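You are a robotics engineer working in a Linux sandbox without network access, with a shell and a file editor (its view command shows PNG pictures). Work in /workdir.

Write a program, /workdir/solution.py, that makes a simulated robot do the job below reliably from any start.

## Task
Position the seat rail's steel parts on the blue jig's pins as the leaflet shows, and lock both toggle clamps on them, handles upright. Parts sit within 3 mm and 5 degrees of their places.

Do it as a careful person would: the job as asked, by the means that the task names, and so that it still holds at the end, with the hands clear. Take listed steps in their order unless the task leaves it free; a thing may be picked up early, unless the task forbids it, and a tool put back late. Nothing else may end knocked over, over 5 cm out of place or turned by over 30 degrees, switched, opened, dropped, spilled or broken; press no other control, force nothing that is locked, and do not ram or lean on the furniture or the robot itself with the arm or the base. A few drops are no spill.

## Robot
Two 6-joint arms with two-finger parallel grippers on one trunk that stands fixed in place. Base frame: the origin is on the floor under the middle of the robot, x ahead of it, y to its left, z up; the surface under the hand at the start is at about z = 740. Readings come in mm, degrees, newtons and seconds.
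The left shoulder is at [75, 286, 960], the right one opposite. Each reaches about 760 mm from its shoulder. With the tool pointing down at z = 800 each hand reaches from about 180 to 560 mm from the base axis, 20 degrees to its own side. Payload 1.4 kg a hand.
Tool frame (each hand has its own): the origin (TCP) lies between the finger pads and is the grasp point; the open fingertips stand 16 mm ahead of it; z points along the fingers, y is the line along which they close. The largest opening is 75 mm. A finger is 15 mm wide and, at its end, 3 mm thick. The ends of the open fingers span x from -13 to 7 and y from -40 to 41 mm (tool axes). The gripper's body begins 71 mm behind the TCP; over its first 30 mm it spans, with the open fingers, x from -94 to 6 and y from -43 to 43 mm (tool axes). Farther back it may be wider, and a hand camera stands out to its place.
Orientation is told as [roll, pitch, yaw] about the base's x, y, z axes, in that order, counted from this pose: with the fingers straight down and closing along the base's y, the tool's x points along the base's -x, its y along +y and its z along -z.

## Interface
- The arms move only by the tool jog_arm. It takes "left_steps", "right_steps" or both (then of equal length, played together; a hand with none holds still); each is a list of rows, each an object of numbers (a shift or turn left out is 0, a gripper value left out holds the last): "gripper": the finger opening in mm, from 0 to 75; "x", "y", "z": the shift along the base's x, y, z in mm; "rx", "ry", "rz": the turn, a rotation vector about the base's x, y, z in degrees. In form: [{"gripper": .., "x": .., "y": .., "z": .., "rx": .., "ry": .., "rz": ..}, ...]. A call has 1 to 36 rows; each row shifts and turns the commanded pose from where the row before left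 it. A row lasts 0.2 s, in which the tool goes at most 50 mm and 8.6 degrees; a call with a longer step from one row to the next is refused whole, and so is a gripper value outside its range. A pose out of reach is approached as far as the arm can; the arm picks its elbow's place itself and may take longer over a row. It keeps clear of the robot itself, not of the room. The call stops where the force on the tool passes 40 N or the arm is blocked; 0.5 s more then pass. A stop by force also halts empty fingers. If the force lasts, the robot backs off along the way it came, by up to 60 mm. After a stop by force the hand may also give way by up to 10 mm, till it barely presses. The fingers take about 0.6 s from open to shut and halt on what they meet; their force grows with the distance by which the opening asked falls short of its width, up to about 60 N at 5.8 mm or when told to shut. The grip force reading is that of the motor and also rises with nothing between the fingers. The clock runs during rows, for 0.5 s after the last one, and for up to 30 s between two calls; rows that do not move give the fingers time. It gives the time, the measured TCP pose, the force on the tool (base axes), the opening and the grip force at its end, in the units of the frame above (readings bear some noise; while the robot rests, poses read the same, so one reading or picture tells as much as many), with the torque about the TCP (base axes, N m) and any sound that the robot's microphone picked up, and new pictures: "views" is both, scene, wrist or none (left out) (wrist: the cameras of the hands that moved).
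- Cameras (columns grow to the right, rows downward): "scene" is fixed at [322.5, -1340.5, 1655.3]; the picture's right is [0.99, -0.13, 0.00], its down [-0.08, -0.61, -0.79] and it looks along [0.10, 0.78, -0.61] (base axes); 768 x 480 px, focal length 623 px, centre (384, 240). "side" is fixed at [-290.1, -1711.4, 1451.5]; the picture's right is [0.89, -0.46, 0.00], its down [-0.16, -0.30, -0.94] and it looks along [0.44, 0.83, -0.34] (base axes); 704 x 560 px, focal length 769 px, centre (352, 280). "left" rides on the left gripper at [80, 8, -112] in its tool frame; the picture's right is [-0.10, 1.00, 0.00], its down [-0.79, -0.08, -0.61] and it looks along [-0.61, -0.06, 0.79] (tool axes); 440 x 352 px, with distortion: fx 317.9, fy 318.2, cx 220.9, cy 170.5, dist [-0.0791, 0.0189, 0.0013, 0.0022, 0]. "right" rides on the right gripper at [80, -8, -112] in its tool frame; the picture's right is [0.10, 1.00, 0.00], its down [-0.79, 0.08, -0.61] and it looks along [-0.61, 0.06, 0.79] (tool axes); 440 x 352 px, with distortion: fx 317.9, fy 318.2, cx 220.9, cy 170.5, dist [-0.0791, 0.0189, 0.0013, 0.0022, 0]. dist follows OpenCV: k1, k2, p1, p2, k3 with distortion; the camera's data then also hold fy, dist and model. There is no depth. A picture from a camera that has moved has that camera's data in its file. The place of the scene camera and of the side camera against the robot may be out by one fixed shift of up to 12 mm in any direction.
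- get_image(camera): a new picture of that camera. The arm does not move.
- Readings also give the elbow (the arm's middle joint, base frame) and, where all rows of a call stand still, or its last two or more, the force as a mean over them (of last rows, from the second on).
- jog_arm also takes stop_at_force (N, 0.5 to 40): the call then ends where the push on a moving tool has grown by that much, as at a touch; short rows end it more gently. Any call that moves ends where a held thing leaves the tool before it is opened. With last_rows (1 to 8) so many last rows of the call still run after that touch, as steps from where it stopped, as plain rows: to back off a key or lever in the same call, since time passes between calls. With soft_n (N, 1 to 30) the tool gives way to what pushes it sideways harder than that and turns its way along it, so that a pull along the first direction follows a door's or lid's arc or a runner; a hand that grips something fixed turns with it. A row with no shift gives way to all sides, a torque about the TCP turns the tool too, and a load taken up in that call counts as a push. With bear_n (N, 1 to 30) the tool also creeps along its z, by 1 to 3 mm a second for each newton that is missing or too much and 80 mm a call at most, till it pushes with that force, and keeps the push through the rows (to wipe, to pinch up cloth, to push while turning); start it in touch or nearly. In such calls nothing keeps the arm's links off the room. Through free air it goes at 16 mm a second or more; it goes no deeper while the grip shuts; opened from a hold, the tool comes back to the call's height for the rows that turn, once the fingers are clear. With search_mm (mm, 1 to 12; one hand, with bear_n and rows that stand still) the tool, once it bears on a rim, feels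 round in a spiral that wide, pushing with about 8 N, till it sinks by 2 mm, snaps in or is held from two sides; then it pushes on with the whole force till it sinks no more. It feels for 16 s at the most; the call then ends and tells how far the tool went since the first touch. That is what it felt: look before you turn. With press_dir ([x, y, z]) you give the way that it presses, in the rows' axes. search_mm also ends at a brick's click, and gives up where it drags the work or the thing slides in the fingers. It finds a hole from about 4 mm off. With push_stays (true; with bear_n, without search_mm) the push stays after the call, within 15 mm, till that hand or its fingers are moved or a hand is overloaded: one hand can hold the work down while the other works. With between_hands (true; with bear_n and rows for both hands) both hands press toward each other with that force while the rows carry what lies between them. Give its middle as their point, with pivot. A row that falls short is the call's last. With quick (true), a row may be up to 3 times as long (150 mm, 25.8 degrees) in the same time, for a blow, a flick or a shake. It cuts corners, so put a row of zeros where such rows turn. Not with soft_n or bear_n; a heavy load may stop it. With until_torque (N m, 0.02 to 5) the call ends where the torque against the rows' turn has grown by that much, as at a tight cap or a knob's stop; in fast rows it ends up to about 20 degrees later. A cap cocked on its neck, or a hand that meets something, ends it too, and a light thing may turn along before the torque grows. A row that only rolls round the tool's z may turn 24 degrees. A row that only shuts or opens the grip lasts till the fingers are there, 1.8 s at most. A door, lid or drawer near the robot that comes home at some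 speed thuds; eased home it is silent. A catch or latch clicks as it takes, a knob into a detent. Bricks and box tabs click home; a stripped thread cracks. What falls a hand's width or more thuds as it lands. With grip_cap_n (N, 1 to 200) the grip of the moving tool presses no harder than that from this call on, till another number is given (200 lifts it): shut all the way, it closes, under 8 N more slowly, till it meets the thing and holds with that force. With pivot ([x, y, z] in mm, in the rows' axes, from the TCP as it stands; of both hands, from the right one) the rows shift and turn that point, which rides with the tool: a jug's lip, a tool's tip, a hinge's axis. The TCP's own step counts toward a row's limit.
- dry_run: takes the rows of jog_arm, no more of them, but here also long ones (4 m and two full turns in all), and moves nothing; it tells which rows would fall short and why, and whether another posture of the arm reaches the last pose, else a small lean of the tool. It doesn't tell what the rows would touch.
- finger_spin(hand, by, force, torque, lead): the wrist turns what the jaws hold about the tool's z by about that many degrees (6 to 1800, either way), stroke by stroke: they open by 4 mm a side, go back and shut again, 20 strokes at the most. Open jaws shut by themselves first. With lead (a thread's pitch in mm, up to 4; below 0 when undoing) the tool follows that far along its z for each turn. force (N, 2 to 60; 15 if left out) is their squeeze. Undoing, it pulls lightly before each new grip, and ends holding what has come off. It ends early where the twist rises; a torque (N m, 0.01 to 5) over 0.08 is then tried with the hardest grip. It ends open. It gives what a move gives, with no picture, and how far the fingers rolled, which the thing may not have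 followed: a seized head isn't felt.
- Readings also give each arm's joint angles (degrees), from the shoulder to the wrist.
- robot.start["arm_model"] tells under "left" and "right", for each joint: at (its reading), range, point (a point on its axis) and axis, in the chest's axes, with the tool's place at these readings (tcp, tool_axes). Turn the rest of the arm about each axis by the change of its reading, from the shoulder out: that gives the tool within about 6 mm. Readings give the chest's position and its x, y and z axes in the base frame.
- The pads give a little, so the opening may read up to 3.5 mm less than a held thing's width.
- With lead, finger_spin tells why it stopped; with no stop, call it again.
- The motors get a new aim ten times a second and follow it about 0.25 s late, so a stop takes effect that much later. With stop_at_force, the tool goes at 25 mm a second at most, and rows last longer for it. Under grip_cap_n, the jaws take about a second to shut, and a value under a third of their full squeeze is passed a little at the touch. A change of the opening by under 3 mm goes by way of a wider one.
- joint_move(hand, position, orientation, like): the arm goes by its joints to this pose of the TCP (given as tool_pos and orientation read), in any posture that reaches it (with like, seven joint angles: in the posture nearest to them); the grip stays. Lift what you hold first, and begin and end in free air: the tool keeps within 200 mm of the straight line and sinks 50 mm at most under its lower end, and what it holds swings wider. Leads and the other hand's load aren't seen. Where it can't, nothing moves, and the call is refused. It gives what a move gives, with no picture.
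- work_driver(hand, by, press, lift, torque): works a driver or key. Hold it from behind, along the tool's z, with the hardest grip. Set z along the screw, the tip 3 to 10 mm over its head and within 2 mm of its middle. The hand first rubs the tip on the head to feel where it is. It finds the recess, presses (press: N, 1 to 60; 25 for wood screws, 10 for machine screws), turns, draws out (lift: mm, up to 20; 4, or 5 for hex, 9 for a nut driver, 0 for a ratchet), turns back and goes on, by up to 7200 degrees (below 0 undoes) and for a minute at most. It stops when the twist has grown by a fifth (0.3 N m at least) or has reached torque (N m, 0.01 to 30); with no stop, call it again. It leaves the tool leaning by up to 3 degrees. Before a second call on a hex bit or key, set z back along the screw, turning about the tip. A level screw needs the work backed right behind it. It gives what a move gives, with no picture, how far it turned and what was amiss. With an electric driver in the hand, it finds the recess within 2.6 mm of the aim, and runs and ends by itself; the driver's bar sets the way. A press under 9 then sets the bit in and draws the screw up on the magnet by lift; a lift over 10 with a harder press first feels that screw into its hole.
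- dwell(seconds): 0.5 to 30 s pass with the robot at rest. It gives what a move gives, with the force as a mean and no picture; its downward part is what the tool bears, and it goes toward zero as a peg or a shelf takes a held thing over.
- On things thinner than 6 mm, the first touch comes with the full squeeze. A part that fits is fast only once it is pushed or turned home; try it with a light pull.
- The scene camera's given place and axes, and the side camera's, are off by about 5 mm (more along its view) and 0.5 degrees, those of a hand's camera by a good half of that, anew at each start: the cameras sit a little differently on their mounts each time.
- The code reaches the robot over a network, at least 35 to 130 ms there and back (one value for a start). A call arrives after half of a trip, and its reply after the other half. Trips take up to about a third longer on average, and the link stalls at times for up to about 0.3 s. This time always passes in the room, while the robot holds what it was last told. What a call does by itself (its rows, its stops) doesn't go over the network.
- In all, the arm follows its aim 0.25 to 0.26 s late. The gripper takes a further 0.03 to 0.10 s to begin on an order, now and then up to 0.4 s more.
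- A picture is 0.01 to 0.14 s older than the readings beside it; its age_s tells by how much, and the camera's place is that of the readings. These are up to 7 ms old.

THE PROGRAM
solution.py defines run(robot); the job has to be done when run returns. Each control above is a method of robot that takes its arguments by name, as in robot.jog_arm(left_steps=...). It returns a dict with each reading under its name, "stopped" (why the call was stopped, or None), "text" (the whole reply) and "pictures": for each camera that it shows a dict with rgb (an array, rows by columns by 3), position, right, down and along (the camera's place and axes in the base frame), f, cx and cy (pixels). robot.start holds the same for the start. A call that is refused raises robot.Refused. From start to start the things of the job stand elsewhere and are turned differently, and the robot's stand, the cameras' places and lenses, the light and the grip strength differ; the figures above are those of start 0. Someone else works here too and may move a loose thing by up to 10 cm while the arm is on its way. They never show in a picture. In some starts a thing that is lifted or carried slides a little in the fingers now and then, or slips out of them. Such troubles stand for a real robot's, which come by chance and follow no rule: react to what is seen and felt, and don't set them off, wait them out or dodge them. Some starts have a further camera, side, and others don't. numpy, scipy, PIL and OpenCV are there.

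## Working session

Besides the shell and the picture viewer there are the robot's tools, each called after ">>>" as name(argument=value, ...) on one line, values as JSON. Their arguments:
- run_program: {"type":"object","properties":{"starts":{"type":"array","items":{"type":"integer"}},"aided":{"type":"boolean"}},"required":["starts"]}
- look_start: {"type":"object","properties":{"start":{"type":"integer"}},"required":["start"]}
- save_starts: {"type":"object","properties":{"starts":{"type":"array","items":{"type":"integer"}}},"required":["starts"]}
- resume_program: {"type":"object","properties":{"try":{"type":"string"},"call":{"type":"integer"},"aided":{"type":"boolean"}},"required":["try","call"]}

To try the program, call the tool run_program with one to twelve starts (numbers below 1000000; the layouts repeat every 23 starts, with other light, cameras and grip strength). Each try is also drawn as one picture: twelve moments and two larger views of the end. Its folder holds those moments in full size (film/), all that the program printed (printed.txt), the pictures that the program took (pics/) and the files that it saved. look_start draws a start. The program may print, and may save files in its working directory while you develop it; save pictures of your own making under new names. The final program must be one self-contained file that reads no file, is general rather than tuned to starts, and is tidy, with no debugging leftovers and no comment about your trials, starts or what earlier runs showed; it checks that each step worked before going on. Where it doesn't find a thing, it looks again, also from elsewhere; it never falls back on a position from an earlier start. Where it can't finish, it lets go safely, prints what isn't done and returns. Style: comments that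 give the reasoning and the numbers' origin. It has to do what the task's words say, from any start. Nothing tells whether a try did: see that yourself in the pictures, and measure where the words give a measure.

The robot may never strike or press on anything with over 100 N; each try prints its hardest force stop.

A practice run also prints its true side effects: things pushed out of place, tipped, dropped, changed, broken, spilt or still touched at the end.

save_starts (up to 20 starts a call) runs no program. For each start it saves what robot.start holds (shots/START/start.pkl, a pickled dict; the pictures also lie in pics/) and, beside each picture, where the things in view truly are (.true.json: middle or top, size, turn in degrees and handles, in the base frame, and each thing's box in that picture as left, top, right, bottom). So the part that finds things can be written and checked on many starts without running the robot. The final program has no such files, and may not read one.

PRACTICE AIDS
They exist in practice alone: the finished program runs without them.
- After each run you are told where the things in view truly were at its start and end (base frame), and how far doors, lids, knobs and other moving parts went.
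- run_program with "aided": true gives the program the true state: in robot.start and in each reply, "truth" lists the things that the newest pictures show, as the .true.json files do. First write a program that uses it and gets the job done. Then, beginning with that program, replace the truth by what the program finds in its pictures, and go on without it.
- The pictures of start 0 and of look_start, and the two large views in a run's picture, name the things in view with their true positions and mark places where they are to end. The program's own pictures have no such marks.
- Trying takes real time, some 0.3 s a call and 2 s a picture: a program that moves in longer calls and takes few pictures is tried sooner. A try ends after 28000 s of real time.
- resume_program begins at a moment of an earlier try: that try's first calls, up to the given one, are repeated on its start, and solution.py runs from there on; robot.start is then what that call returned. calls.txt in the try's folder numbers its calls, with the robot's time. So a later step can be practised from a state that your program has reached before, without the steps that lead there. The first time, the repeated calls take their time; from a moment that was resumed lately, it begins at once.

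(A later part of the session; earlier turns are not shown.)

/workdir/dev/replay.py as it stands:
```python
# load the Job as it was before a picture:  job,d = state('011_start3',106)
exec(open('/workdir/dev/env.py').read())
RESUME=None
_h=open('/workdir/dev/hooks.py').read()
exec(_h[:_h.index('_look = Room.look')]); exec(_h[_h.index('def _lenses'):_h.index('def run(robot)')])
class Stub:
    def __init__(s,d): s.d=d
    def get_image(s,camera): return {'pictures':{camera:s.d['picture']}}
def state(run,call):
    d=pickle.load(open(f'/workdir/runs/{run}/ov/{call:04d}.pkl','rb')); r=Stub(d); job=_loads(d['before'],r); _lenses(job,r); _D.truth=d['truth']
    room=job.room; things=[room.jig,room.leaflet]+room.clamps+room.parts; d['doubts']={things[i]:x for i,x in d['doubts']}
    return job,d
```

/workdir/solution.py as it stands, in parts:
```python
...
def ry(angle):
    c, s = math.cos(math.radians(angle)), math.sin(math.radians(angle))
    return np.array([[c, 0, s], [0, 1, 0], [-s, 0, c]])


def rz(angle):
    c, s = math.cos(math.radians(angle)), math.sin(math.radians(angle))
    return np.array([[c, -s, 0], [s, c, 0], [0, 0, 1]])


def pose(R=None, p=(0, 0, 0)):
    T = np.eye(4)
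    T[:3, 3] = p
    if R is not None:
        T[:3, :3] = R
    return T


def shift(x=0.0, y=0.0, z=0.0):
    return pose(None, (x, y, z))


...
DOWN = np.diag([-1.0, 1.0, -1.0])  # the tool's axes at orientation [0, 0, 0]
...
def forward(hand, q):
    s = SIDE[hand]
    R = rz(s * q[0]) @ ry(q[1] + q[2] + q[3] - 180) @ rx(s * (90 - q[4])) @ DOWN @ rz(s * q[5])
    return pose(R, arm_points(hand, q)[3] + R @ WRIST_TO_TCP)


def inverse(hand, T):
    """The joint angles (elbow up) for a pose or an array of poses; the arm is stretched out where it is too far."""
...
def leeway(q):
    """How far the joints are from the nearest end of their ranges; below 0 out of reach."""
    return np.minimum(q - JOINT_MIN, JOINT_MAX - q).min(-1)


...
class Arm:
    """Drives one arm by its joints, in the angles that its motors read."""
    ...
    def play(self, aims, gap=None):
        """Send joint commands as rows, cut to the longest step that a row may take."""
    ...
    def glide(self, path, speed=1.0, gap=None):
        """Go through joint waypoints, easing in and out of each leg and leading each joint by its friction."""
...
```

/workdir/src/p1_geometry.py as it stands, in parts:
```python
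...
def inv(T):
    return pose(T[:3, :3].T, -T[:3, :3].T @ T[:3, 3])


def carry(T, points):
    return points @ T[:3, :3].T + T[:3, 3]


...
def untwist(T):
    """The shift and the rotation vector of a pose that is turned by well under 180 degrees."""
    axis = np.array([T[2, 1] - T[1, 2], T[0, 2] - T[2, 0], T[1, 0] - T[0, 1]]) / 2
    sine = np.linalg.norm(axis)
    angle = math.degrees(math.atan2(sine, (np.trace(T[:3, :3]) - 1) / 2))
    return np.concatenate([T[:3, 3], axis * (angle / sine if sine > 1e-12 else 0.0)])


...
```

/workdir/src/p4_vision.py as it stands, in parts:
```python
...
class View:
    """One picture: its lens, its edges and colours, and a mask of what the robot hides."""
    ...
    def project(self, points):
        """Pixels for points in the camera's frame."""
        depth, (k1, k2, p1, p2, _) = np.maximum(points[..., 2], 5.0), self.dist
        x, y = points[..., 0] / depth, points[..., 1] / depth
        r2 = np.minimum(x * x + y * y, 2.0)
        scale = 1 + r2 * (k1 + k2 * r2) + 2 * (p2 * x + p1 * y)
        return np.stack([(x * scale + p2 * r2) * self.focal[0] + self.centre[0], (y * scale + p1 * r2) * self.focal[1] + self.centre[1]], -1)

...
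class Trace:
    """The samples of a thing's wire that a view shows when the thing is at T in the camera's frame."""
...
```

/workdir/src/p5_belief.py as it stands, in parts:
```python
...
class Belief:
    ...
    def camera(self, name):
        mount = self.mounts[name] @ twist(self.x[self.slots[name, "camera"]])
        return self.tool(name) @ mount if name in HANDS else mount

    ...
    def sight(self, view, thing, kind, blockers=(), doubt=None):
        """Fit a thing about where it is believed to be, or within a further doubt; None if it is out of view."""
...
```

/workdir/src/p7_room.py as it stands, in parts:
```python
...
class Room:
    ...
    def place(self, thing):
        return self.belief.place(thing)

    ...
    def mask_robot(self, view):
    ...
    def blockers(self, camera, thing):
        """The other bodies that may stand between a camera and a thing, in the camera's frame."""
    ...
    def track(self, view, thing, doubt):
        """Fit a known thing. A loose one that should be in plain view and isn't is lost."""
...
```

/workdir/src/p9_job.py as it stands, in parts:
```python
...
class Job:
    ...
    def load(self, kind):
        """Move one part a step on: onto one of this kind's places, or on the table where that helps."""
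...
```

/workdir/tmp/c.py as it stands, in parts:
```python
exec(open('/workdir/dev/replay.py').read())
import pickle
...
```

```bash
cd /workdir; ls -l --time-style=full-iso runs/017*/log.pkl runs/017*/solution.py | awk '{print $7,$9}'; cat > tmp/a2.py <<'EOF'
import pickle,sys,glob,numpy as np
from PIL import Image, ImageDraw
np.set_printoptions(precision=2,suppress=True,linewidth=200)
def lev(q):
    u,f,w,t=np.sin(np.radians([q[1],q[1]+q[2]-13.76,q[1]+q[2]+q[3],q[4]-90]))
    return np.array([u+.6*f+.2*w,u+.6*f+.2*w,f+.4*w,w,t,t])
im=Image.new('RGB',(1500,800),'white'); d=ImageDraw.Draw(im); cols=['red','blue','green','orange','black','magenta','cyan','brown']
k=0
for fn in sorted(glob.glob('runs/017*/log.pkl')):
  log=pickle.load(open(fn,'rb'))
  for hand in ('left','right'):
    L=[e for e in log if e['hand']==hand]
    R=np.array([e['c']-e['q'] for e in L]).reshape(-1,4,6); W=np.array([e['way'] for e in L]).reshape(-1,4,6); G=np.array([lev(e['g']) for e in L[::4]])
    f=(R*W).mean(1); s=R.mean(1); n=(R-s[:,None]-f[:,None]*W).std((0,1))*2**.5
    print(fn[5:16],hand,'f',f.mean(0),'sd',f.std(0),'sag',s.mean(0),'sd',s.std(0),'noise',n)
    for j in range(6):
        for row,v in enumerate((f,s+.9)):
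            for x,y in zip(G[:,j],v[:,j]):
                X,Y=j*250+70+x*90,row*400+390-y*200; d.ellipse((X-3,Y-3,X+3,Y+3),fill=cols[k])
    k+=1
for j in range(6): d.line((j*250,0,j*250,800),fill='grey')
for y in (390,290,190,90,610): d.line((0,y,1500,y),fill='grey')
im.save('tmp/ov.png')
EOF
python3 tmp/a2.py
```

```text
23:30:11.027585088 runs/017_start2/log.pkl
23:26:06.643911308 runs/017_start2/solution.py
23:30:04.867584876 runs/017_start25/log.pkl
23:26:05.525613444 runs/017_start25/solution.py
23:29:56.171666283 runs/017_start48/log.pkl
23:26:06.493026546 runs/017_start48/solution.py
23:29:49.815584357 runs/017_start71/log.pkl
23:26:06.773929234 runs/017_start71/solution.py
017_start2/ left f [0.25 1.18 0.87 0.84 1.02 0.77] sd [0.08 0.29 0.12 0.18 0.08 0.04] sag [-0.04 -0.1  -0.28  0.05  0.01 -0.02] sd [0.06 0.07 0.14 0.1  0.11 0.09] noise [0.09 0.13 0.19 0.13 0.11 0.13]
017_start2/ right f [0.24 1.24 0.83 0.83 0.86 0.89] sd [0.04 0.18 0.09 0.14 0.07 0.07] sag [ 0.01 -0.13 -0.16  0.01  0.08  0.02] sd [0.04 0.12 0.09 0.1  0.07 0.05] noise [0.1  0.15 0.21 0.15 0.11 0.11]
017_start25 left f [0.27 1.12 0.9  0.87 1.05 0.76] sd [0.08 0.3  0.13 0.14 0.08 0.06] sag [ 0.04 -0.17 -0.17  0.04  0.01  0.16] sd [0.06 0.15 0.14 0.09 0.08 0.07] noise [0.08 0.15 0.19 0.14 0.12 0.11]
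017_start25 right f [0.26 1.23 0.8  0.85 0.88 0.91] sd [0.05 0.22 0.1  0.14 0.05 0.03] sag [-0.   -0.22 -0.11  0.   -0.06  0.  ] sd [0.06 0.09 0.15 0.11 0.04 0.07] noise [0.08 0.19 0.2  0.14 0.13 0.15]
017_start48 left f [0.26 1.08 0.76 0.86 1.04 0.76] sd [0.09 0.28 0.25 0.2  0.06 0.07] sag [-0.   -0.15  0.01 -0.17 -0.01  0.01] sd [0.08 0.16 0.22 0.17 0.1  0.09] noise [0.14 0.21 0.3  0.23 0.1  0.15]
017_start48 right f [0.24 1.26 0.87 0.91 0.94 0.94] sd [0.05 0.4  0.13 0.11 0.08 0.06] sag [-0.04 -0.16 -0.06 -0.14 -0.09 -0.08] sd [0.05 0.21 0.25 0.2  0.12 0.09] noise [0.12 0.28 0.42 0.23 0.1  0.12]
017_start71 left f [0.3  1.02 0.79 0.82 1.02 0.77] sd [0.12 0.35 0.23 0.18 0.05 0.07] sag [-0.2   0.02 -0.07 -0.18 -0.13 -0.23] sd [0.09 0.16 0.14 0.18 0.1  0.08] noise [0.18 0.22 0.31 0.18 0.14 0.14]
017_start71 right f [0.29 1.34 1.03 0.98 0.91 0.94] sd [0.09 0.2  0.11 0.09 0.03 0.05] sag [ 0.07 -0.14 -0.3   0.11  0.04  0.08] sd [0.05 0.04 0.1  0.05 0.04 0.05] noise [0.12 0.12 0.22 0.15 0.12 0.16]
```

View /workdir/tmp/ov.png

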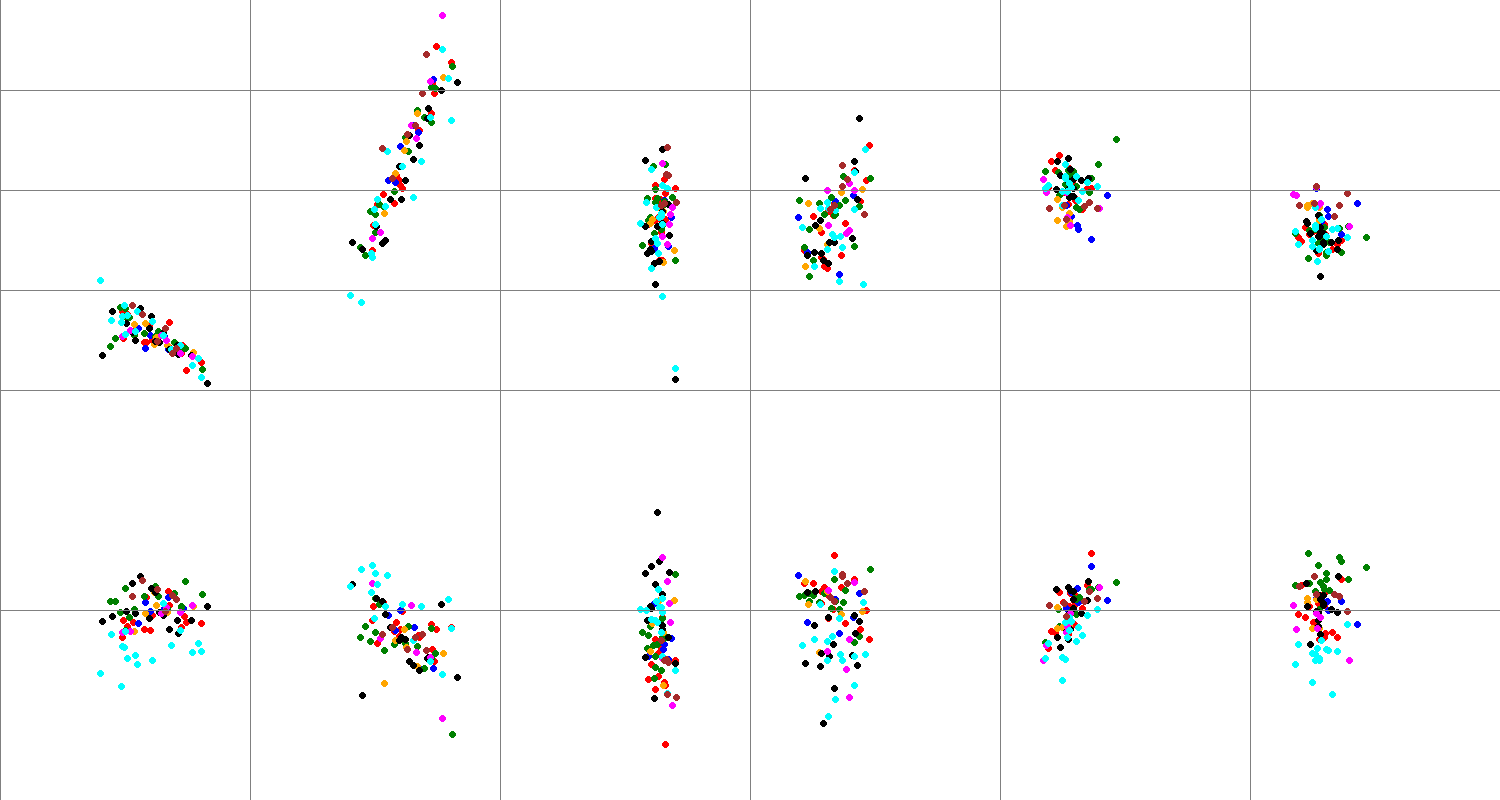

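```bash
cd /workdir; cat > tmp/exp1.py <<'EOF'

import pickle, time
POSTS=[(300,330,860,0,20),(480,300,800,-10,-40),(640,330,800,-30,0),(540,330,850,10,0)]
VAR={'A':(8,1.35,0.5),'B':(6,1.3,0.55),'C':(6,1.15,0.6),'D':(4,1.15,0.65),'E':(1,1,1)}
def fric(q):
    u,f,w=np.sin(np.radians([q[1],q[1]+q[2]-13.76,q[1]+q[2]+q[3]]))
    return np.array([0.42,0.45+0.85*abs(u+.6*f+.2*w),0.45+0.5*abs(f+.4*w),0.55+0.25*abs(w),0.62,0.75])
def run(robot):
    rng=np.random.default_rng(int(abs(robot.start['left_tool_pos'][0])*10)); log=[]; t0=time.time()
    hand='left'; arm=Arm(robot,hand)
    arm.glide([inverse(hand,pose(DOWN,(300,330,990)))])
    for post,(x,y,z,p,yaw) in enumerate(POSTS):
        T=pose(rz(yaw)@ry(p)@DOWN,(x,y,z)); arm.glide([inverse(hand,T)])
        for k in range(20):
            v='ABCDE'[k%5]; n,a,b=VAR[v]
            goal=inverse(hand,shift(*rng.uniform(-1,1,3)*(3,3,8))@T); q0=arm.q.copy(); sg=np.array([1,1,-1,1,1,1])*rng.choice([-1,1])
            if v=='E': sg=np.sign(goal-q0)
            aims=[goal+fric(goal)*sg*s*(-1)**i for i,s in enumerate(np.linspace(a,b,n)) for _ in range(2)]+[goal]
            arm.play(aims); log.append(dict(v=v,post=post,goal=goal,q=arm.q.copy(),q0=q0,sg=sg,dp=forward(hand,arm.q)[:3,3]-forward(hand,goal)[:3,3]))
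    pickle.dump(log,open('log.pkl','wb'))
EOF
cat src/p1*.py src/p6*.py tmp/exp1.py > solution.py; python3 - <<'EOF'
exec(open('/workdir/solution.py').read())
for x,y,z,p,yaw in POSTS+[(300,330,990,0,0)]:
    g=inverse('left',pose(rz(yaw)@ry(p)@DOWN,(x,y,z))); print(g.round(),leeway(g),fric(g).round(2))
EOF
cat > tmp/a1.py <<'EOF'
import pickle,sys,glob,numpy as np
np.set_printoptions(precision=2,suppress=True,linewidth=200)
log=[]
for fn in glob.glob(f'runs/{sys.argv[1]}*/log.pkl'):
    l=pickle.load(open(fn,'rb'))
    for post in {e['post'] for e in l}:
        L=[e for e in l if e['post']==post]; m=np.mean([e['q']-e['goal'] for e in L],0); p=np.mean([e['dp'] for e in L],0)
        for e in L: e['e']=e['q']-e['goal']-m; e['p']=e['dp']-p
    log+=l
for post in sorted({e['post'] for e in log}):
    for v in sorted({e['v'] for e in log}):
        L=[e for e in log if e['post']==post and e['v']==v]
        D=np.array([e['e'] for e in L]); P=np.array([e['p'] for e in L])
        print(post,v,'by first sign',(D*[e['sg'] for e in L]).mean(0),'rms',np.sqrt((D**2).mean(0)),np.sqrt((P**2).mean(0)))
EOF
```

```text
[ -9.   9. 123.  48.  90.  11.] 37.206282386571836 [0.42 1.04 0.89 0.55 0.62 0.75]
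[  1.  42.  89.  42.  84. -38.] 43.10153304507801 [0.42 1.49 0.92 0.58 0.62 0.75]
[-3. 62. 55. 34. 88. -3.] 27.516744170460242 [0.42 1.78 1.04 0.67 0.62 0.75]
[-3. 78. 14. 99. 91. -3.] -13.525205775981888 [0.42 1.75 0.9  0.59 0.62 0.75]
[-6.  3. 99. 78. 90. -6.] 7.251178138772204 [0.42 1.   0.95 0.55 0.62 0.75]
```

```bash
cd /workdir; sed -i 's/(540,330,850,10,0)/(440,330,850,12,0)/' tmp/exp1.py; cat src/p1*.py src/p6*.py tmp/exp1.py > solution.py; python3 - <<'EOF'
exec(open('/workdir/solution.py').read())
for x,y,z,p,yaw in POSTS:
    g=inverse('left',pose(rz(yaw)@ry(p)@DOWN,(x,y,z))); print(g.round(),leeway(g),fric(g).round(2))
EOF
```

```text
[ -9.   9. 123.  48.  90.  11.] 37.206282386571836 [0.42 1.04 0.89 0.55 0.62 0.75]
[  1.  42.  89.  42.  84. -38.] 43.10153304507801 [0.42 1.49 0.92 0.58 0.62 0.75]
[-3. 62. 55. 34. 88. -3.] 27.516744170460242 [0.42 1.78 1.04 0.67 0.62 0.75]
[-4. 51. 63. 77. 91. -4.] 7.903519478466592 [0.42 1.58 0.9  0.6  0.62 0.75]
```

>>> run_program(starts=[2,25])

```text
start 2: the program ran to its end; ended at 245 s after 85 calls; force stops 0; side effects: none; picture: runs/018_start2/film.png
truly, at the start (base frame, mm): deep rail channel middle [291.0, 80.0, 753.0], turned 88.0 degrees; shallow closing panel middle [349.0, -655.0, 748.0], turned 72.0 degrees; dark bulkhead middle [251.0, -299.0, 751.0], turned 103.0 degrees; weld nut middle [237.0, -179.0, 745.0], turned 101.0 degrees; seat bracket middle [590.0, 73.0, 759.0], turned 156.0 degrees; dark bulkhead middle [297.0, -145.0, 751.0], turned -110.0 degrees; weld nut middle [525.0, -211.0, 745.0], turned -125.0 degrees; seat bracket middle [525.0, -531.0, 759.0], turned -110.0 degrees; belt bracket middle [280.0, -416.0, 757.0], turned 150.0 degrees; yellow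 toggle clamp arm middle [432.0, -409.0, 891.0], turned to 88.0 degrees (shut -3.0, open 91.0); red toggle clamp arm middle [432.0, -91.0, 891.0], turned to 88.0 degrees (shut -3.0, open 91.0); red toggle clamp middle [432.0, -27.0, 851.0], turned to 88.0 degrees (shut 0.0, open 88.0); yellow toggle clamp middle [432.0, -473.0, 851.0], turned to 88.0 degrees (shut 0.0, open 88.0); leaflet middle [724.0, -230.0, 873.0], turned -84.0 degrees
truly, at the end (base frame, mm): deep rail channel middle [291.0, 80.0, 753.0], turned 88.0 degrees; shallow closing panel middle [349.0, -655.0, 748.0], turned 72.0 degrees; dark bulkhead middle [251.0, -299.0, 751.0], turned 103.0 degrees; weld nut middle [237.0, -179.0, 745.0], turned 101.0 degrees; seat bracket middle [590.0, 73.0, 759.0], turned 156.0 degrees; dark bulkhead middle [297.0, -145.0, 751.0], turned -110.0 degrees; weld nut middle [525.0, -211.0, 745.0], turned -125.0 degrees; seat bracket middle [525.0, -531.0, 759.0], turned -110.0 degrees; belt bracket middle [280.0, -416.0, 757.0], turned 150.0 degrees; yellow toggle clamp arm middle [432.0, -409.0, 891.0], turned to 88.0 degrees (shut -3.0, open 91.0); red toggle clamp arm middle [432.0, -91.0, 891.0], turned to 88.0 degrees (shut -3.0, open 91.0); yellow toggle clamp middle [432.0, -473.0, 851.0], turned to 88.0 degrees (shut 0.0, open 88.0); red toggle clamp middle [432.0, -27.0, 851.0], turned to 88.0 degrees (shut 0.0, open 88.0); leaflet middle [724.0, -230.0, 873.0], turned -84.0 degrees
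truly, parts that move: yellow toggle clamp arm turns from -3 (shut) to 91 (open) degrees: 88 at the start, 88 to 88 on the way, 88 at the end; red toggle clamp arm turns from -3 (shut) to 91 (open) degrees: 88 at the start, 88 to 88 on the way, 88 at the end; red toggle clamp turns from 0 (shut) to 88 (open) degrees: 88 at the start, 88 to 88 on the way, 88 at the end; yellow toggle clamp turns from 0 (shut) to 88 (open) degrees: 88 at the start, 88 to 88 on the way, 88 at the end

start 25: the program ran to its end; ended at 241 s after 85 calls; force stops 0; side effects: none; picture: runs/018_start25/film.png
truly, at the start (base frame, mm): deep rail channel middle [290.0, 80.0, 753.0], turned 88.0 degrees; shallow closing panel middle [349.0, -655.0, 748.0], turned 72.0 degrees; dark bulkhead middle [251.0, -299.0, 751.0], turned 103.0 degrees; weld nut middle [237.0, -179.0, 745.0], turned 101.0 degrees; seat bracket middle [590.0, 73.0, 759.0], turned 156.0 degrees; dark bulkhead middle [297.0, -145.0, 751.0], turned -110.0 degrees; weld nut middle [525.0, -211.0, 745.0], turned -125.0 degrees; seat bracket middle [525.0, -530.0, 759.0], turned -110.0 degrees; belt bracket middle [280.0, -416.0, 757.0], turned 150.0 degrees; yellow toggle clamp arm middle [432.0, -409.0, 891.0], turned to 88.0 degrees (shut -3.0, open 91.0); red toggle clamp arm middle [432.0, -90.0, 891.0], turned to 88.0 degrees (shut -3.0, open 91.0); yellow toggle clamp middle [432.0, -473.0, 851.0], turned to 88.0 degrees (shut 0.0, open 88.0); red toggle clamp middle [432.0, -27.0, 851.0], turned to 88.0 degrees (shut 0.0, open 88.0)
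truly, at the end (base frame, mm): deep rail channel middle [290.0, 80.0, 753.0], turned 88.0 degrees; shallow closing panel middle [349.0, -655.0, 748.0], turned 72.0 degrees; dark bulkhead middle [251.0, -299.0, 751.0], turned 103.0 degrees; weld nut middle [237.0, -179.0, 745.0], turned 101.0 degrees; seat bracket middle [590.0, 73.0, 759.0], turned 156.0 degrees; dark bulkhead middle [297.0, -145.0, 751.0], turned -110.0 degrees; weld nut middle [525.0, -211.0, 745.0], turned -125.0 degrees; seat bracket middle [525.0, -530.0, 759.0], turned -110.0 degrees; belt bracket middle [280.0, -416.0, 757.0], turned 150.0 degrees; yellow toggle clamp arm middle [432.0, -409.0, 891.0], turned to 88.0 degrees (shut -3.0, open 91.0); red toggle clamp arm middle [432.0, -90.0, 891.0], turned to 88.0 degrees (shut -3.0, open 91.0); yellow toggle clamp middle [432.0, -473.0, 851.0], turned to 88.0 degrees (shut 0.0, open 88.0); red toggle clamp middle [432.0, -27.0, 851.0], turned to 88.0 degrees (shut 0.0, open 88.0)
truly, parts that move: yellow toggle clamp arm turns from -3 (shut) to 91 (open) degrees: 88 at the start, 88 to 88 on the way, 88 at the end; red toggle clamp arm turns from -3 (shut) to 91 (open) degrees: 88 at the start, 88 to 88 on the way, 88 at the end; yellow toggle clamp turns from 0 (shut) to 88 (open) degrees: 88 at the start, 88 to 88 on the way, 88 at the end; red toggle clamp turns from 0 (shut) to 88 (open) degrees: 88 at the start, 88 to 88 on the way, 88 at the end
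```

```bash
cd /workdir; python3 tmp/a1.py 018
```

```text
0 A by first sign [-0.06 -0.03 -0.05 -0.04 -0.02 -0.01] rms [0.1  0.15 0.17 0.11 0.05 0.09] [0.56 0.37 0.38]
0 B by first sign [-0.02 -0.04 -0.04  0.01  0.01 -0.03] rms [0.06 0.07 0.09 0.09 0.04 0.07] [0.38 0.29 0.27]
0 C by first sign [-0.03  0.01 -0.01  0.01 -0.03  0.03] rms [0.11 0.12 0.11 0.07 0.05 0.09] [0.8  0.42 0.55]
0 D by first sign [ 0.04  0.02 -0.05  0.06  0.03  0.03] rms [0.08 0.1  0.14 0.16 0.03 0.08] [1.12 0.41 0.38]
0 E by first sign [ 0.01  0.06  0.06 -0.16 -0.    0.11] rms [0.06 0.11 0.17 0.21 0.05 0.15] [1.47 0.36 0.5 ]
1 A by first sign [-0.01 -0.05 -0.09 -0.03 -0.03  0.05] rms [0.05 0.13 0.12 0.08 0.07 0.08] [0.57 0.36 0.87]
1 B by first sign [-0.    0.02 -0.01  0.03 -0.01 -0.  ] rms [0.08 0.12 0.11 0.16 0.07 0.08] [0.79 0.44 0.91]
1 C by first sign [ 0.01  0.09 -0.07 -0.02 -0.    0.02] rms [0.07 0.18 0.14 0.15 0.05 0.1 ] [1.07 0.52 1.41]
1 D by first sign [ 0.02 -0.05 -0.04 -0.18  0.02  0.02] rms [0.07 0.16 0.19 0.25 0.06 0.07] [1.2  0.37 1.21]
1 E by first sign [-0.    0.06  0.12 -0.15 -0.    0.12] rms [0.08 0.16 0.2  0.21 0.04 0.16] [1.58 0.55 0.95]
2 A by first sign [ 0.01 -0.05 -0.05  0.03  0.01 -0.01] rms [0.04 0.17 0.16 0.12 0.06 0.03] [0.71 0.44 1.49]
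2 B by first sign [ 0.02 -0.03 -0.14  0.05 -0.01  0.  ] rms [0.03 0.1  0.35 0.23 0.07 0.09] [1.28 0.32 1.87]
2 C by first sign [-0.    0.1   0.02 -0.03  0.02  0.  ] rms [0.05 0.22 0.12 0.16 0.16 0.06] [0.96 0.39 2.02]
2 D by first sign [-0.03  0.11  0.03 -0.04 -0.01 -0.03] rms [0.07 0.3  0.3  0.33 0.08 0.06] [1.45 0.68 3.23]
2 E by first sign [-0.02 -0.09  0.1  -0.35  0.02  0.12] rms [0.07 0.25 0.23 0.39 0.08 0.16] [2.24 0.66 2.72]
3 A by first sign [-0.02 -0.    0.04  0.   -0.01 -0.06] rms [0.06 0.1  0.16 0.09 0.04 0.1 ] [0.59 0.44 1.  ]
3 B by first sign [ 0.02  0.07  0.08  0.1   0.03 -0.02] rms [0.08 0.2  0.26 0.13 0.09 0.07] [1.   0.35 1.23]
3 C by first sign [ 0.04 -0.02  0.02 -0.    0.01 -0.02] rms [0.07 0.14 0.11 0.1  0.06 0.1 ] [0.53 0.42 0.89]
3 D by first sign [ 0.01 -0.06 -0.08 -0.14 -0.01  0.04] rms [0.04 0.21 0.19 0.16 0.08 0.08] [0.83 0.34 1.12]
3 E by first sign [-0.04 -0.01  0.07 -0.07 -0.03  0.09] rms [0.06 0.15 0.39 0.22 0.05 0.12] [1.38 0.36 0.84]
```

```bash
cd /workdir; W=220 dev/lg 014_start0 160 200; echo; W=200 dev/lg 014_start2 385 430; echo;  W=200 dev/lg 014_start4 250 262 "travel|look_at|survey"
```

```text
[160] grip 8.6 -> 8.0 0.1N
[163] look right: jig q0.69 sh0.3 s1; bulkh q0.64 sh0.8 s4D e[-2.3 3.7 -0.3] 0d tilt4/0
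[165] look right: jig q0.70 sh0.3 s4; bulkh q0.53 sh0.6 s1 e[-1.9 3.6 -0.6] -0d tilt4/0
[167] look right: jig q0.73 sh0.4 s1; bulkh q0.70 sh0.6 s1 e[-1.9 3.6 -0.6] 0d tilt4/0
[169] look right: jig q0.70 sh0.3 s0; bulkh q0.66 sh0.8 s1 e[-2.1 3.6 -0.6] 0d tilt4/0
[169] seated False bulkhead [-1.5 0.5 -0.5 0.3 -4.3 -0.2]
[169] back_off
[169] next_move [530.7 -150.6 775.3] -> 5.6 bulkhead right grip(w1.6 pitch30) jig[0 45 35.6]@0
[169] pick bulkhead right grip(w1.6 pitch30)
[171] look right: jig q0.65 sh0.3 s3; bulkh q0.68 sh0.5 s1 e[-2 3.6 -0.5] 0d tilt4/0
[173] look right: jig q0.71 sh0.1 s4
[177] grip 0 -> 1.2 60.0N
[186] look right: jig q0.67 sh0.1 s1; bulkh* q0.75 sh0.6 s2 e[-1.5 4.2 -0.9] 1d tilt2/0
[186] put bulkhead right jig[0 45 35.6]@0
[188] look right: jig q0.63 sh0.2 s4; bulkh* q0.63 sh0.6 s2 e[-1.6 3.7 -0 ] 1d tilt0/2
[190] look right: jig q0.64 sh0.2 s0; bulkh* q0.62 sh0.6 s16 e[0 3.9 0 ] 1d tilt0/2
[192] press tol 3.5 miss [2 -2.3]
[193] press tol 3.5 miss [0.5 0.9]
[194] press tol 1.0 miss [0.6 0.5]
[195] grip 8.6 -> 8.0 0.0N
[198] look right: jig q0.69 sh0.3 s1; bulkh q0.65 sh0.6 s0 e[0.3 4.3 -0.1] 1d tilt0/0
[198] seated True bulkhead [0 0 0 0 0 0.]
[198] next_move [371.6 -298.1 740 ] -> 9.0 nut right grip(w19 pitch10) jig[0 45 37.2]@0
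[198] pick nut right grip(w19 pitch10)
[200] look right: jig q0.76 sh0.4 s2; nut q0.84 sh1.0 s0 e[0.6 2.9 -0.2] -0d tilt0/0

[386] look right: jig q0.77 sh0.1 s3; belt * q0.68 sh0.6 s3 e[5.3 -2.6 -2.5] -0d tilt1/1
[389] look right: jig q0.82 sh0.0 s2; belt * q0.66 sh0.6 s3 e[6.1 -2.1 -2.9] -0d tilt0/0
[391] press tol 3.5 miss [1.5 -0.4]
[392] press tol 3.5 miss [0.5 -0.2]
[393] press tol 1.0 miss [0.4 0.2]
[394] grip 40 -> 39.5 0.0N
[397] look right: jig q0.77 sh0.2 s2; belt q0.79 sh0.9 s3D e[5.3 -2.6 0 ] -1d tilt4/0
[399] look right: jig q0.72 sh0.2 s6; belt q0.58 sh0.9 s2 e[5.2 -2.7 0.2] -0d tilt4/0
[401] look right: jig q0.76 sh0.2 s4; belt q0.61 sh0.9 s3 e[5.2 -2.6 0 ] -0d tilt4/0
[403] look right: jig q0.76 sh0.2 s4; belt q0.77 sh1.0 s1 e[5.2 -2.6 0.1] -0d tilt4/0
[403] seated False belt bracket [0.9 0.2 0.9 0 -4.1 -0.3] (8 calls, cpu 10.2)
[403] back_off
[403] next_move [438.4 -252.6 804.8] -> 3.1 belt bracket right grip(w33 pitch-10) jig[0 0 64.]@0
[403] pick belt bracket right grip(w33 pitch-10)
[405] look right: jig q0.73 sh0.3 s4; belt q0.65 sh1.0 s6 e[4.9 -2.6 0.3] -0d tilt4/0
[407] look right: jig q0.77 sh0.2 s3
[410] grip 0 -> 32.7 59.4N
[416] look right: jig q0.78 sh0.1 s5; belt * q0.77 sh0.7 s22 e[4.9 -3.2 -0.2] -0d tilt2/2
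[416] put belt bracket right jig[0 0 64.]@0
[418] look right: jig q0.68 sh0.2 s6; belt * q0.79 sh0.7 s3 e[5.3 -2.2 -1.2] -0d tilt1/0
[420] look right: jig q0.69 sh0.1 s2; belt * q0.79 sh0.7 s1 e[5.3 -3.1 -1.5] -0d tilt0/0
[424] press tol 3.5 miss [0.1 -0.2]
[425] press tol 3.5 miss [0.5 0.2]
[427] press tol 1.0 miss [0.4 -0.4]
[428] grip 40 -> 39.6 0.0N

[250] look right: panel* q0.64 sh0.5 s3 e[8.3 -4.8 -0.5] -0d tilt1/4
[251] nudge off [-0 -0.1 0.1 -0.9 -0.1 -0.2] dp [3.3 0.4 -0.1] F[0.2 0.6 -4.2]
[252] nudge off [-0.1 0 -0.1 0.5 -0 -0.3] dp [-1.7 -0.7 0.4] F[1.5 0.3 -2.5]
[252] settle tol 2.0 miss [2.2 0.3] 
[253] slide miss [-0.2 -0.8 4.8 0.3 0.1 0.3] F[-0.8 -0.2 -4.3]
[254] look right: panel* q0.65 sh0.5 s1 e[7.5 -5.3 -0.2] -0d tilt1/3
[255] nudge off [-0 -0.5 0.2 -0.2 0.1 0 ] dp [0.8 -0.5 2.6] F[-1.2 0.7 -3.3]
[256] nudge off [-0.1 -0 0.1 -0.1 0 0 ] dp [0.4 -1.2 -0.1] F[-0.1 -0.6 -3.5]
[256] settle tol 1.0 miss [0.7 -0.1] 
[257] nudge off [-0.1 -0.3 -0.5 0 0 -0 ] dp [3.3 -0 4.1] F[2.3 1.3 -0.2]
[258] nudge off [-0.2 -0.7 -0.8 0.6 -0.1 -0 ] dp [3.6 -0.8 8.4] F[1.5 0.1 1 ]
[258] press tol 3.5 miss [3.8 4.3]
[259] nudge off [-0 -1.2 -0.7 0.7 -0.1 0 ] dp [3.4 0.5 11.9] F[0.1 0.7 1.8]
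[260] nudge off [-0.1 -2.5 -0.7 1.5 -0.1 -0 ] dp [3.5 0.1 21.3] F[1.5 0 5.5]
[260] press tol 3.5 miss [3.8 11.7]
[260] put SETBACK the panel doesn't go down
[260] back_off
[261] nudge off [0 -0.4 0.6 -0.5 -0 0 ] dp [-0.2 0.2 0.7] F[-0.9 -1 -4.3]
[262] nudge off [-0 0.4 -0.8 -0.1 -0.1 0 ] dp [3.5 0.5 0.4] F[0 0.4 -3.2]
```

```bash
cd /workdir; cat > tmp/z.py <<'EOF'
exec(open('/workdir/dev/replay.py').read())
tiles=[]
for a in sys.argv[1:]:
    run,call=a.split(':'); job,d=state(run,int(call)); room=job.room; cam=d['camera']
    part,doubt=next(iter(d['doubts'].items()))
    view=View(cam,d['picture']); room.mask_robot(view); room.track(view,room.jig,None)
    for p in room.parts:
        if p is not part and p.known and room.parts.index(p)<room.parts.index(part): room.track(view,p,None)
    bl=room.blockers(cam,part); row=[]
    T0=inv(room.belief.camera(cam))@room.place(part); c=view.project(carry(T0,part.kind.body.middle)); r=int(part.kind.body.radius*view.focal[0]/np.linalg.norm(T0[:3,3])*1.1)
    for db in (None,doubt):
        f=room.belief.sight(view,part,part.kind,bl,db); print(a,db is not None,f.score,f.quality,f.surprise,untwist(inv(T0)@f.pose))
        k=380/(2*r); M=np.array([[k,0,190-k*c[0]],[0,k,190-k*c[1]]]); im=cv2.warpAffine((255*(view.rgb/255.)**.7).astype(np.uint8),M,(380,380),flags=cv2.INTER_CUBIC)
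        for u in Trace(view,part.kind,f.pose,bl).at(f.pose)[0]: cv2.circle(im,tuple(np.rint((M@np.r_[u,1])*16).astype(int)),16,(255,0,0),-1,cv2.LINE_AA,4)
        row.append(im)
    tiles.append(np.hstack(row))
while len(tiles)%2: tiles.append(tiles[0]*0)
cv2.imwrite('/workdir/tmp/ov.png',np.vstack([np.hstack(tiles[i:i+2]) for i in range(0,len(tiles),2)])[...,::-1])
EOF
OMP_NUM_THREADS=1 python3 tmp/z.py 014_start0:163 014_start0:167 014_start2:397 014_start2:403
```

```text
014_start0:163 False 38.21608326730726 0.6313774014571722 0.8603735214378245 [-0.1  0.4 -0.2 -0.   0.1 -0.1]
014_start0:163 True 50.9232274552956 0.6468413359365588 3.3681936164618285 [-1.8  0.6 -0.3  0.1 -4.3 -0.3]
014_start0:167 False 40.82219230666444 0.6729122401365463 1.120404632083718 [-0.3  0.2  0.   0.2 -0.   0.1]
014_start0:167 True 33.83862494701132 0.5277499853597225 1.1409881810285567 [-0.5  1.1  0.3 -7.8  0.2 -7. ]
014_start2:397 False 75.97662954706838 0.7246824148229768 1.574128305943916 [ 0.7  0.  -0.7 -0.1  0.1 -0.6]
014_start2:397 True 88.8014715046735 0.7757409997030144 2.669411577476163 [ 0.9  0.4  1.1  0.7 -4.4  0.3]
014_start2:403 False 89.02314717804796 0.7759624700691772 1.3850500459540798 [ 0.   0.1  0.3 -0.  -0.3  0. ]
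014_start2:403 True 83.6734755228857 0.76635836230509 0.5884837090721357 [-1.1  0.1 -1.1 -0.3  6.5  0.1]
```

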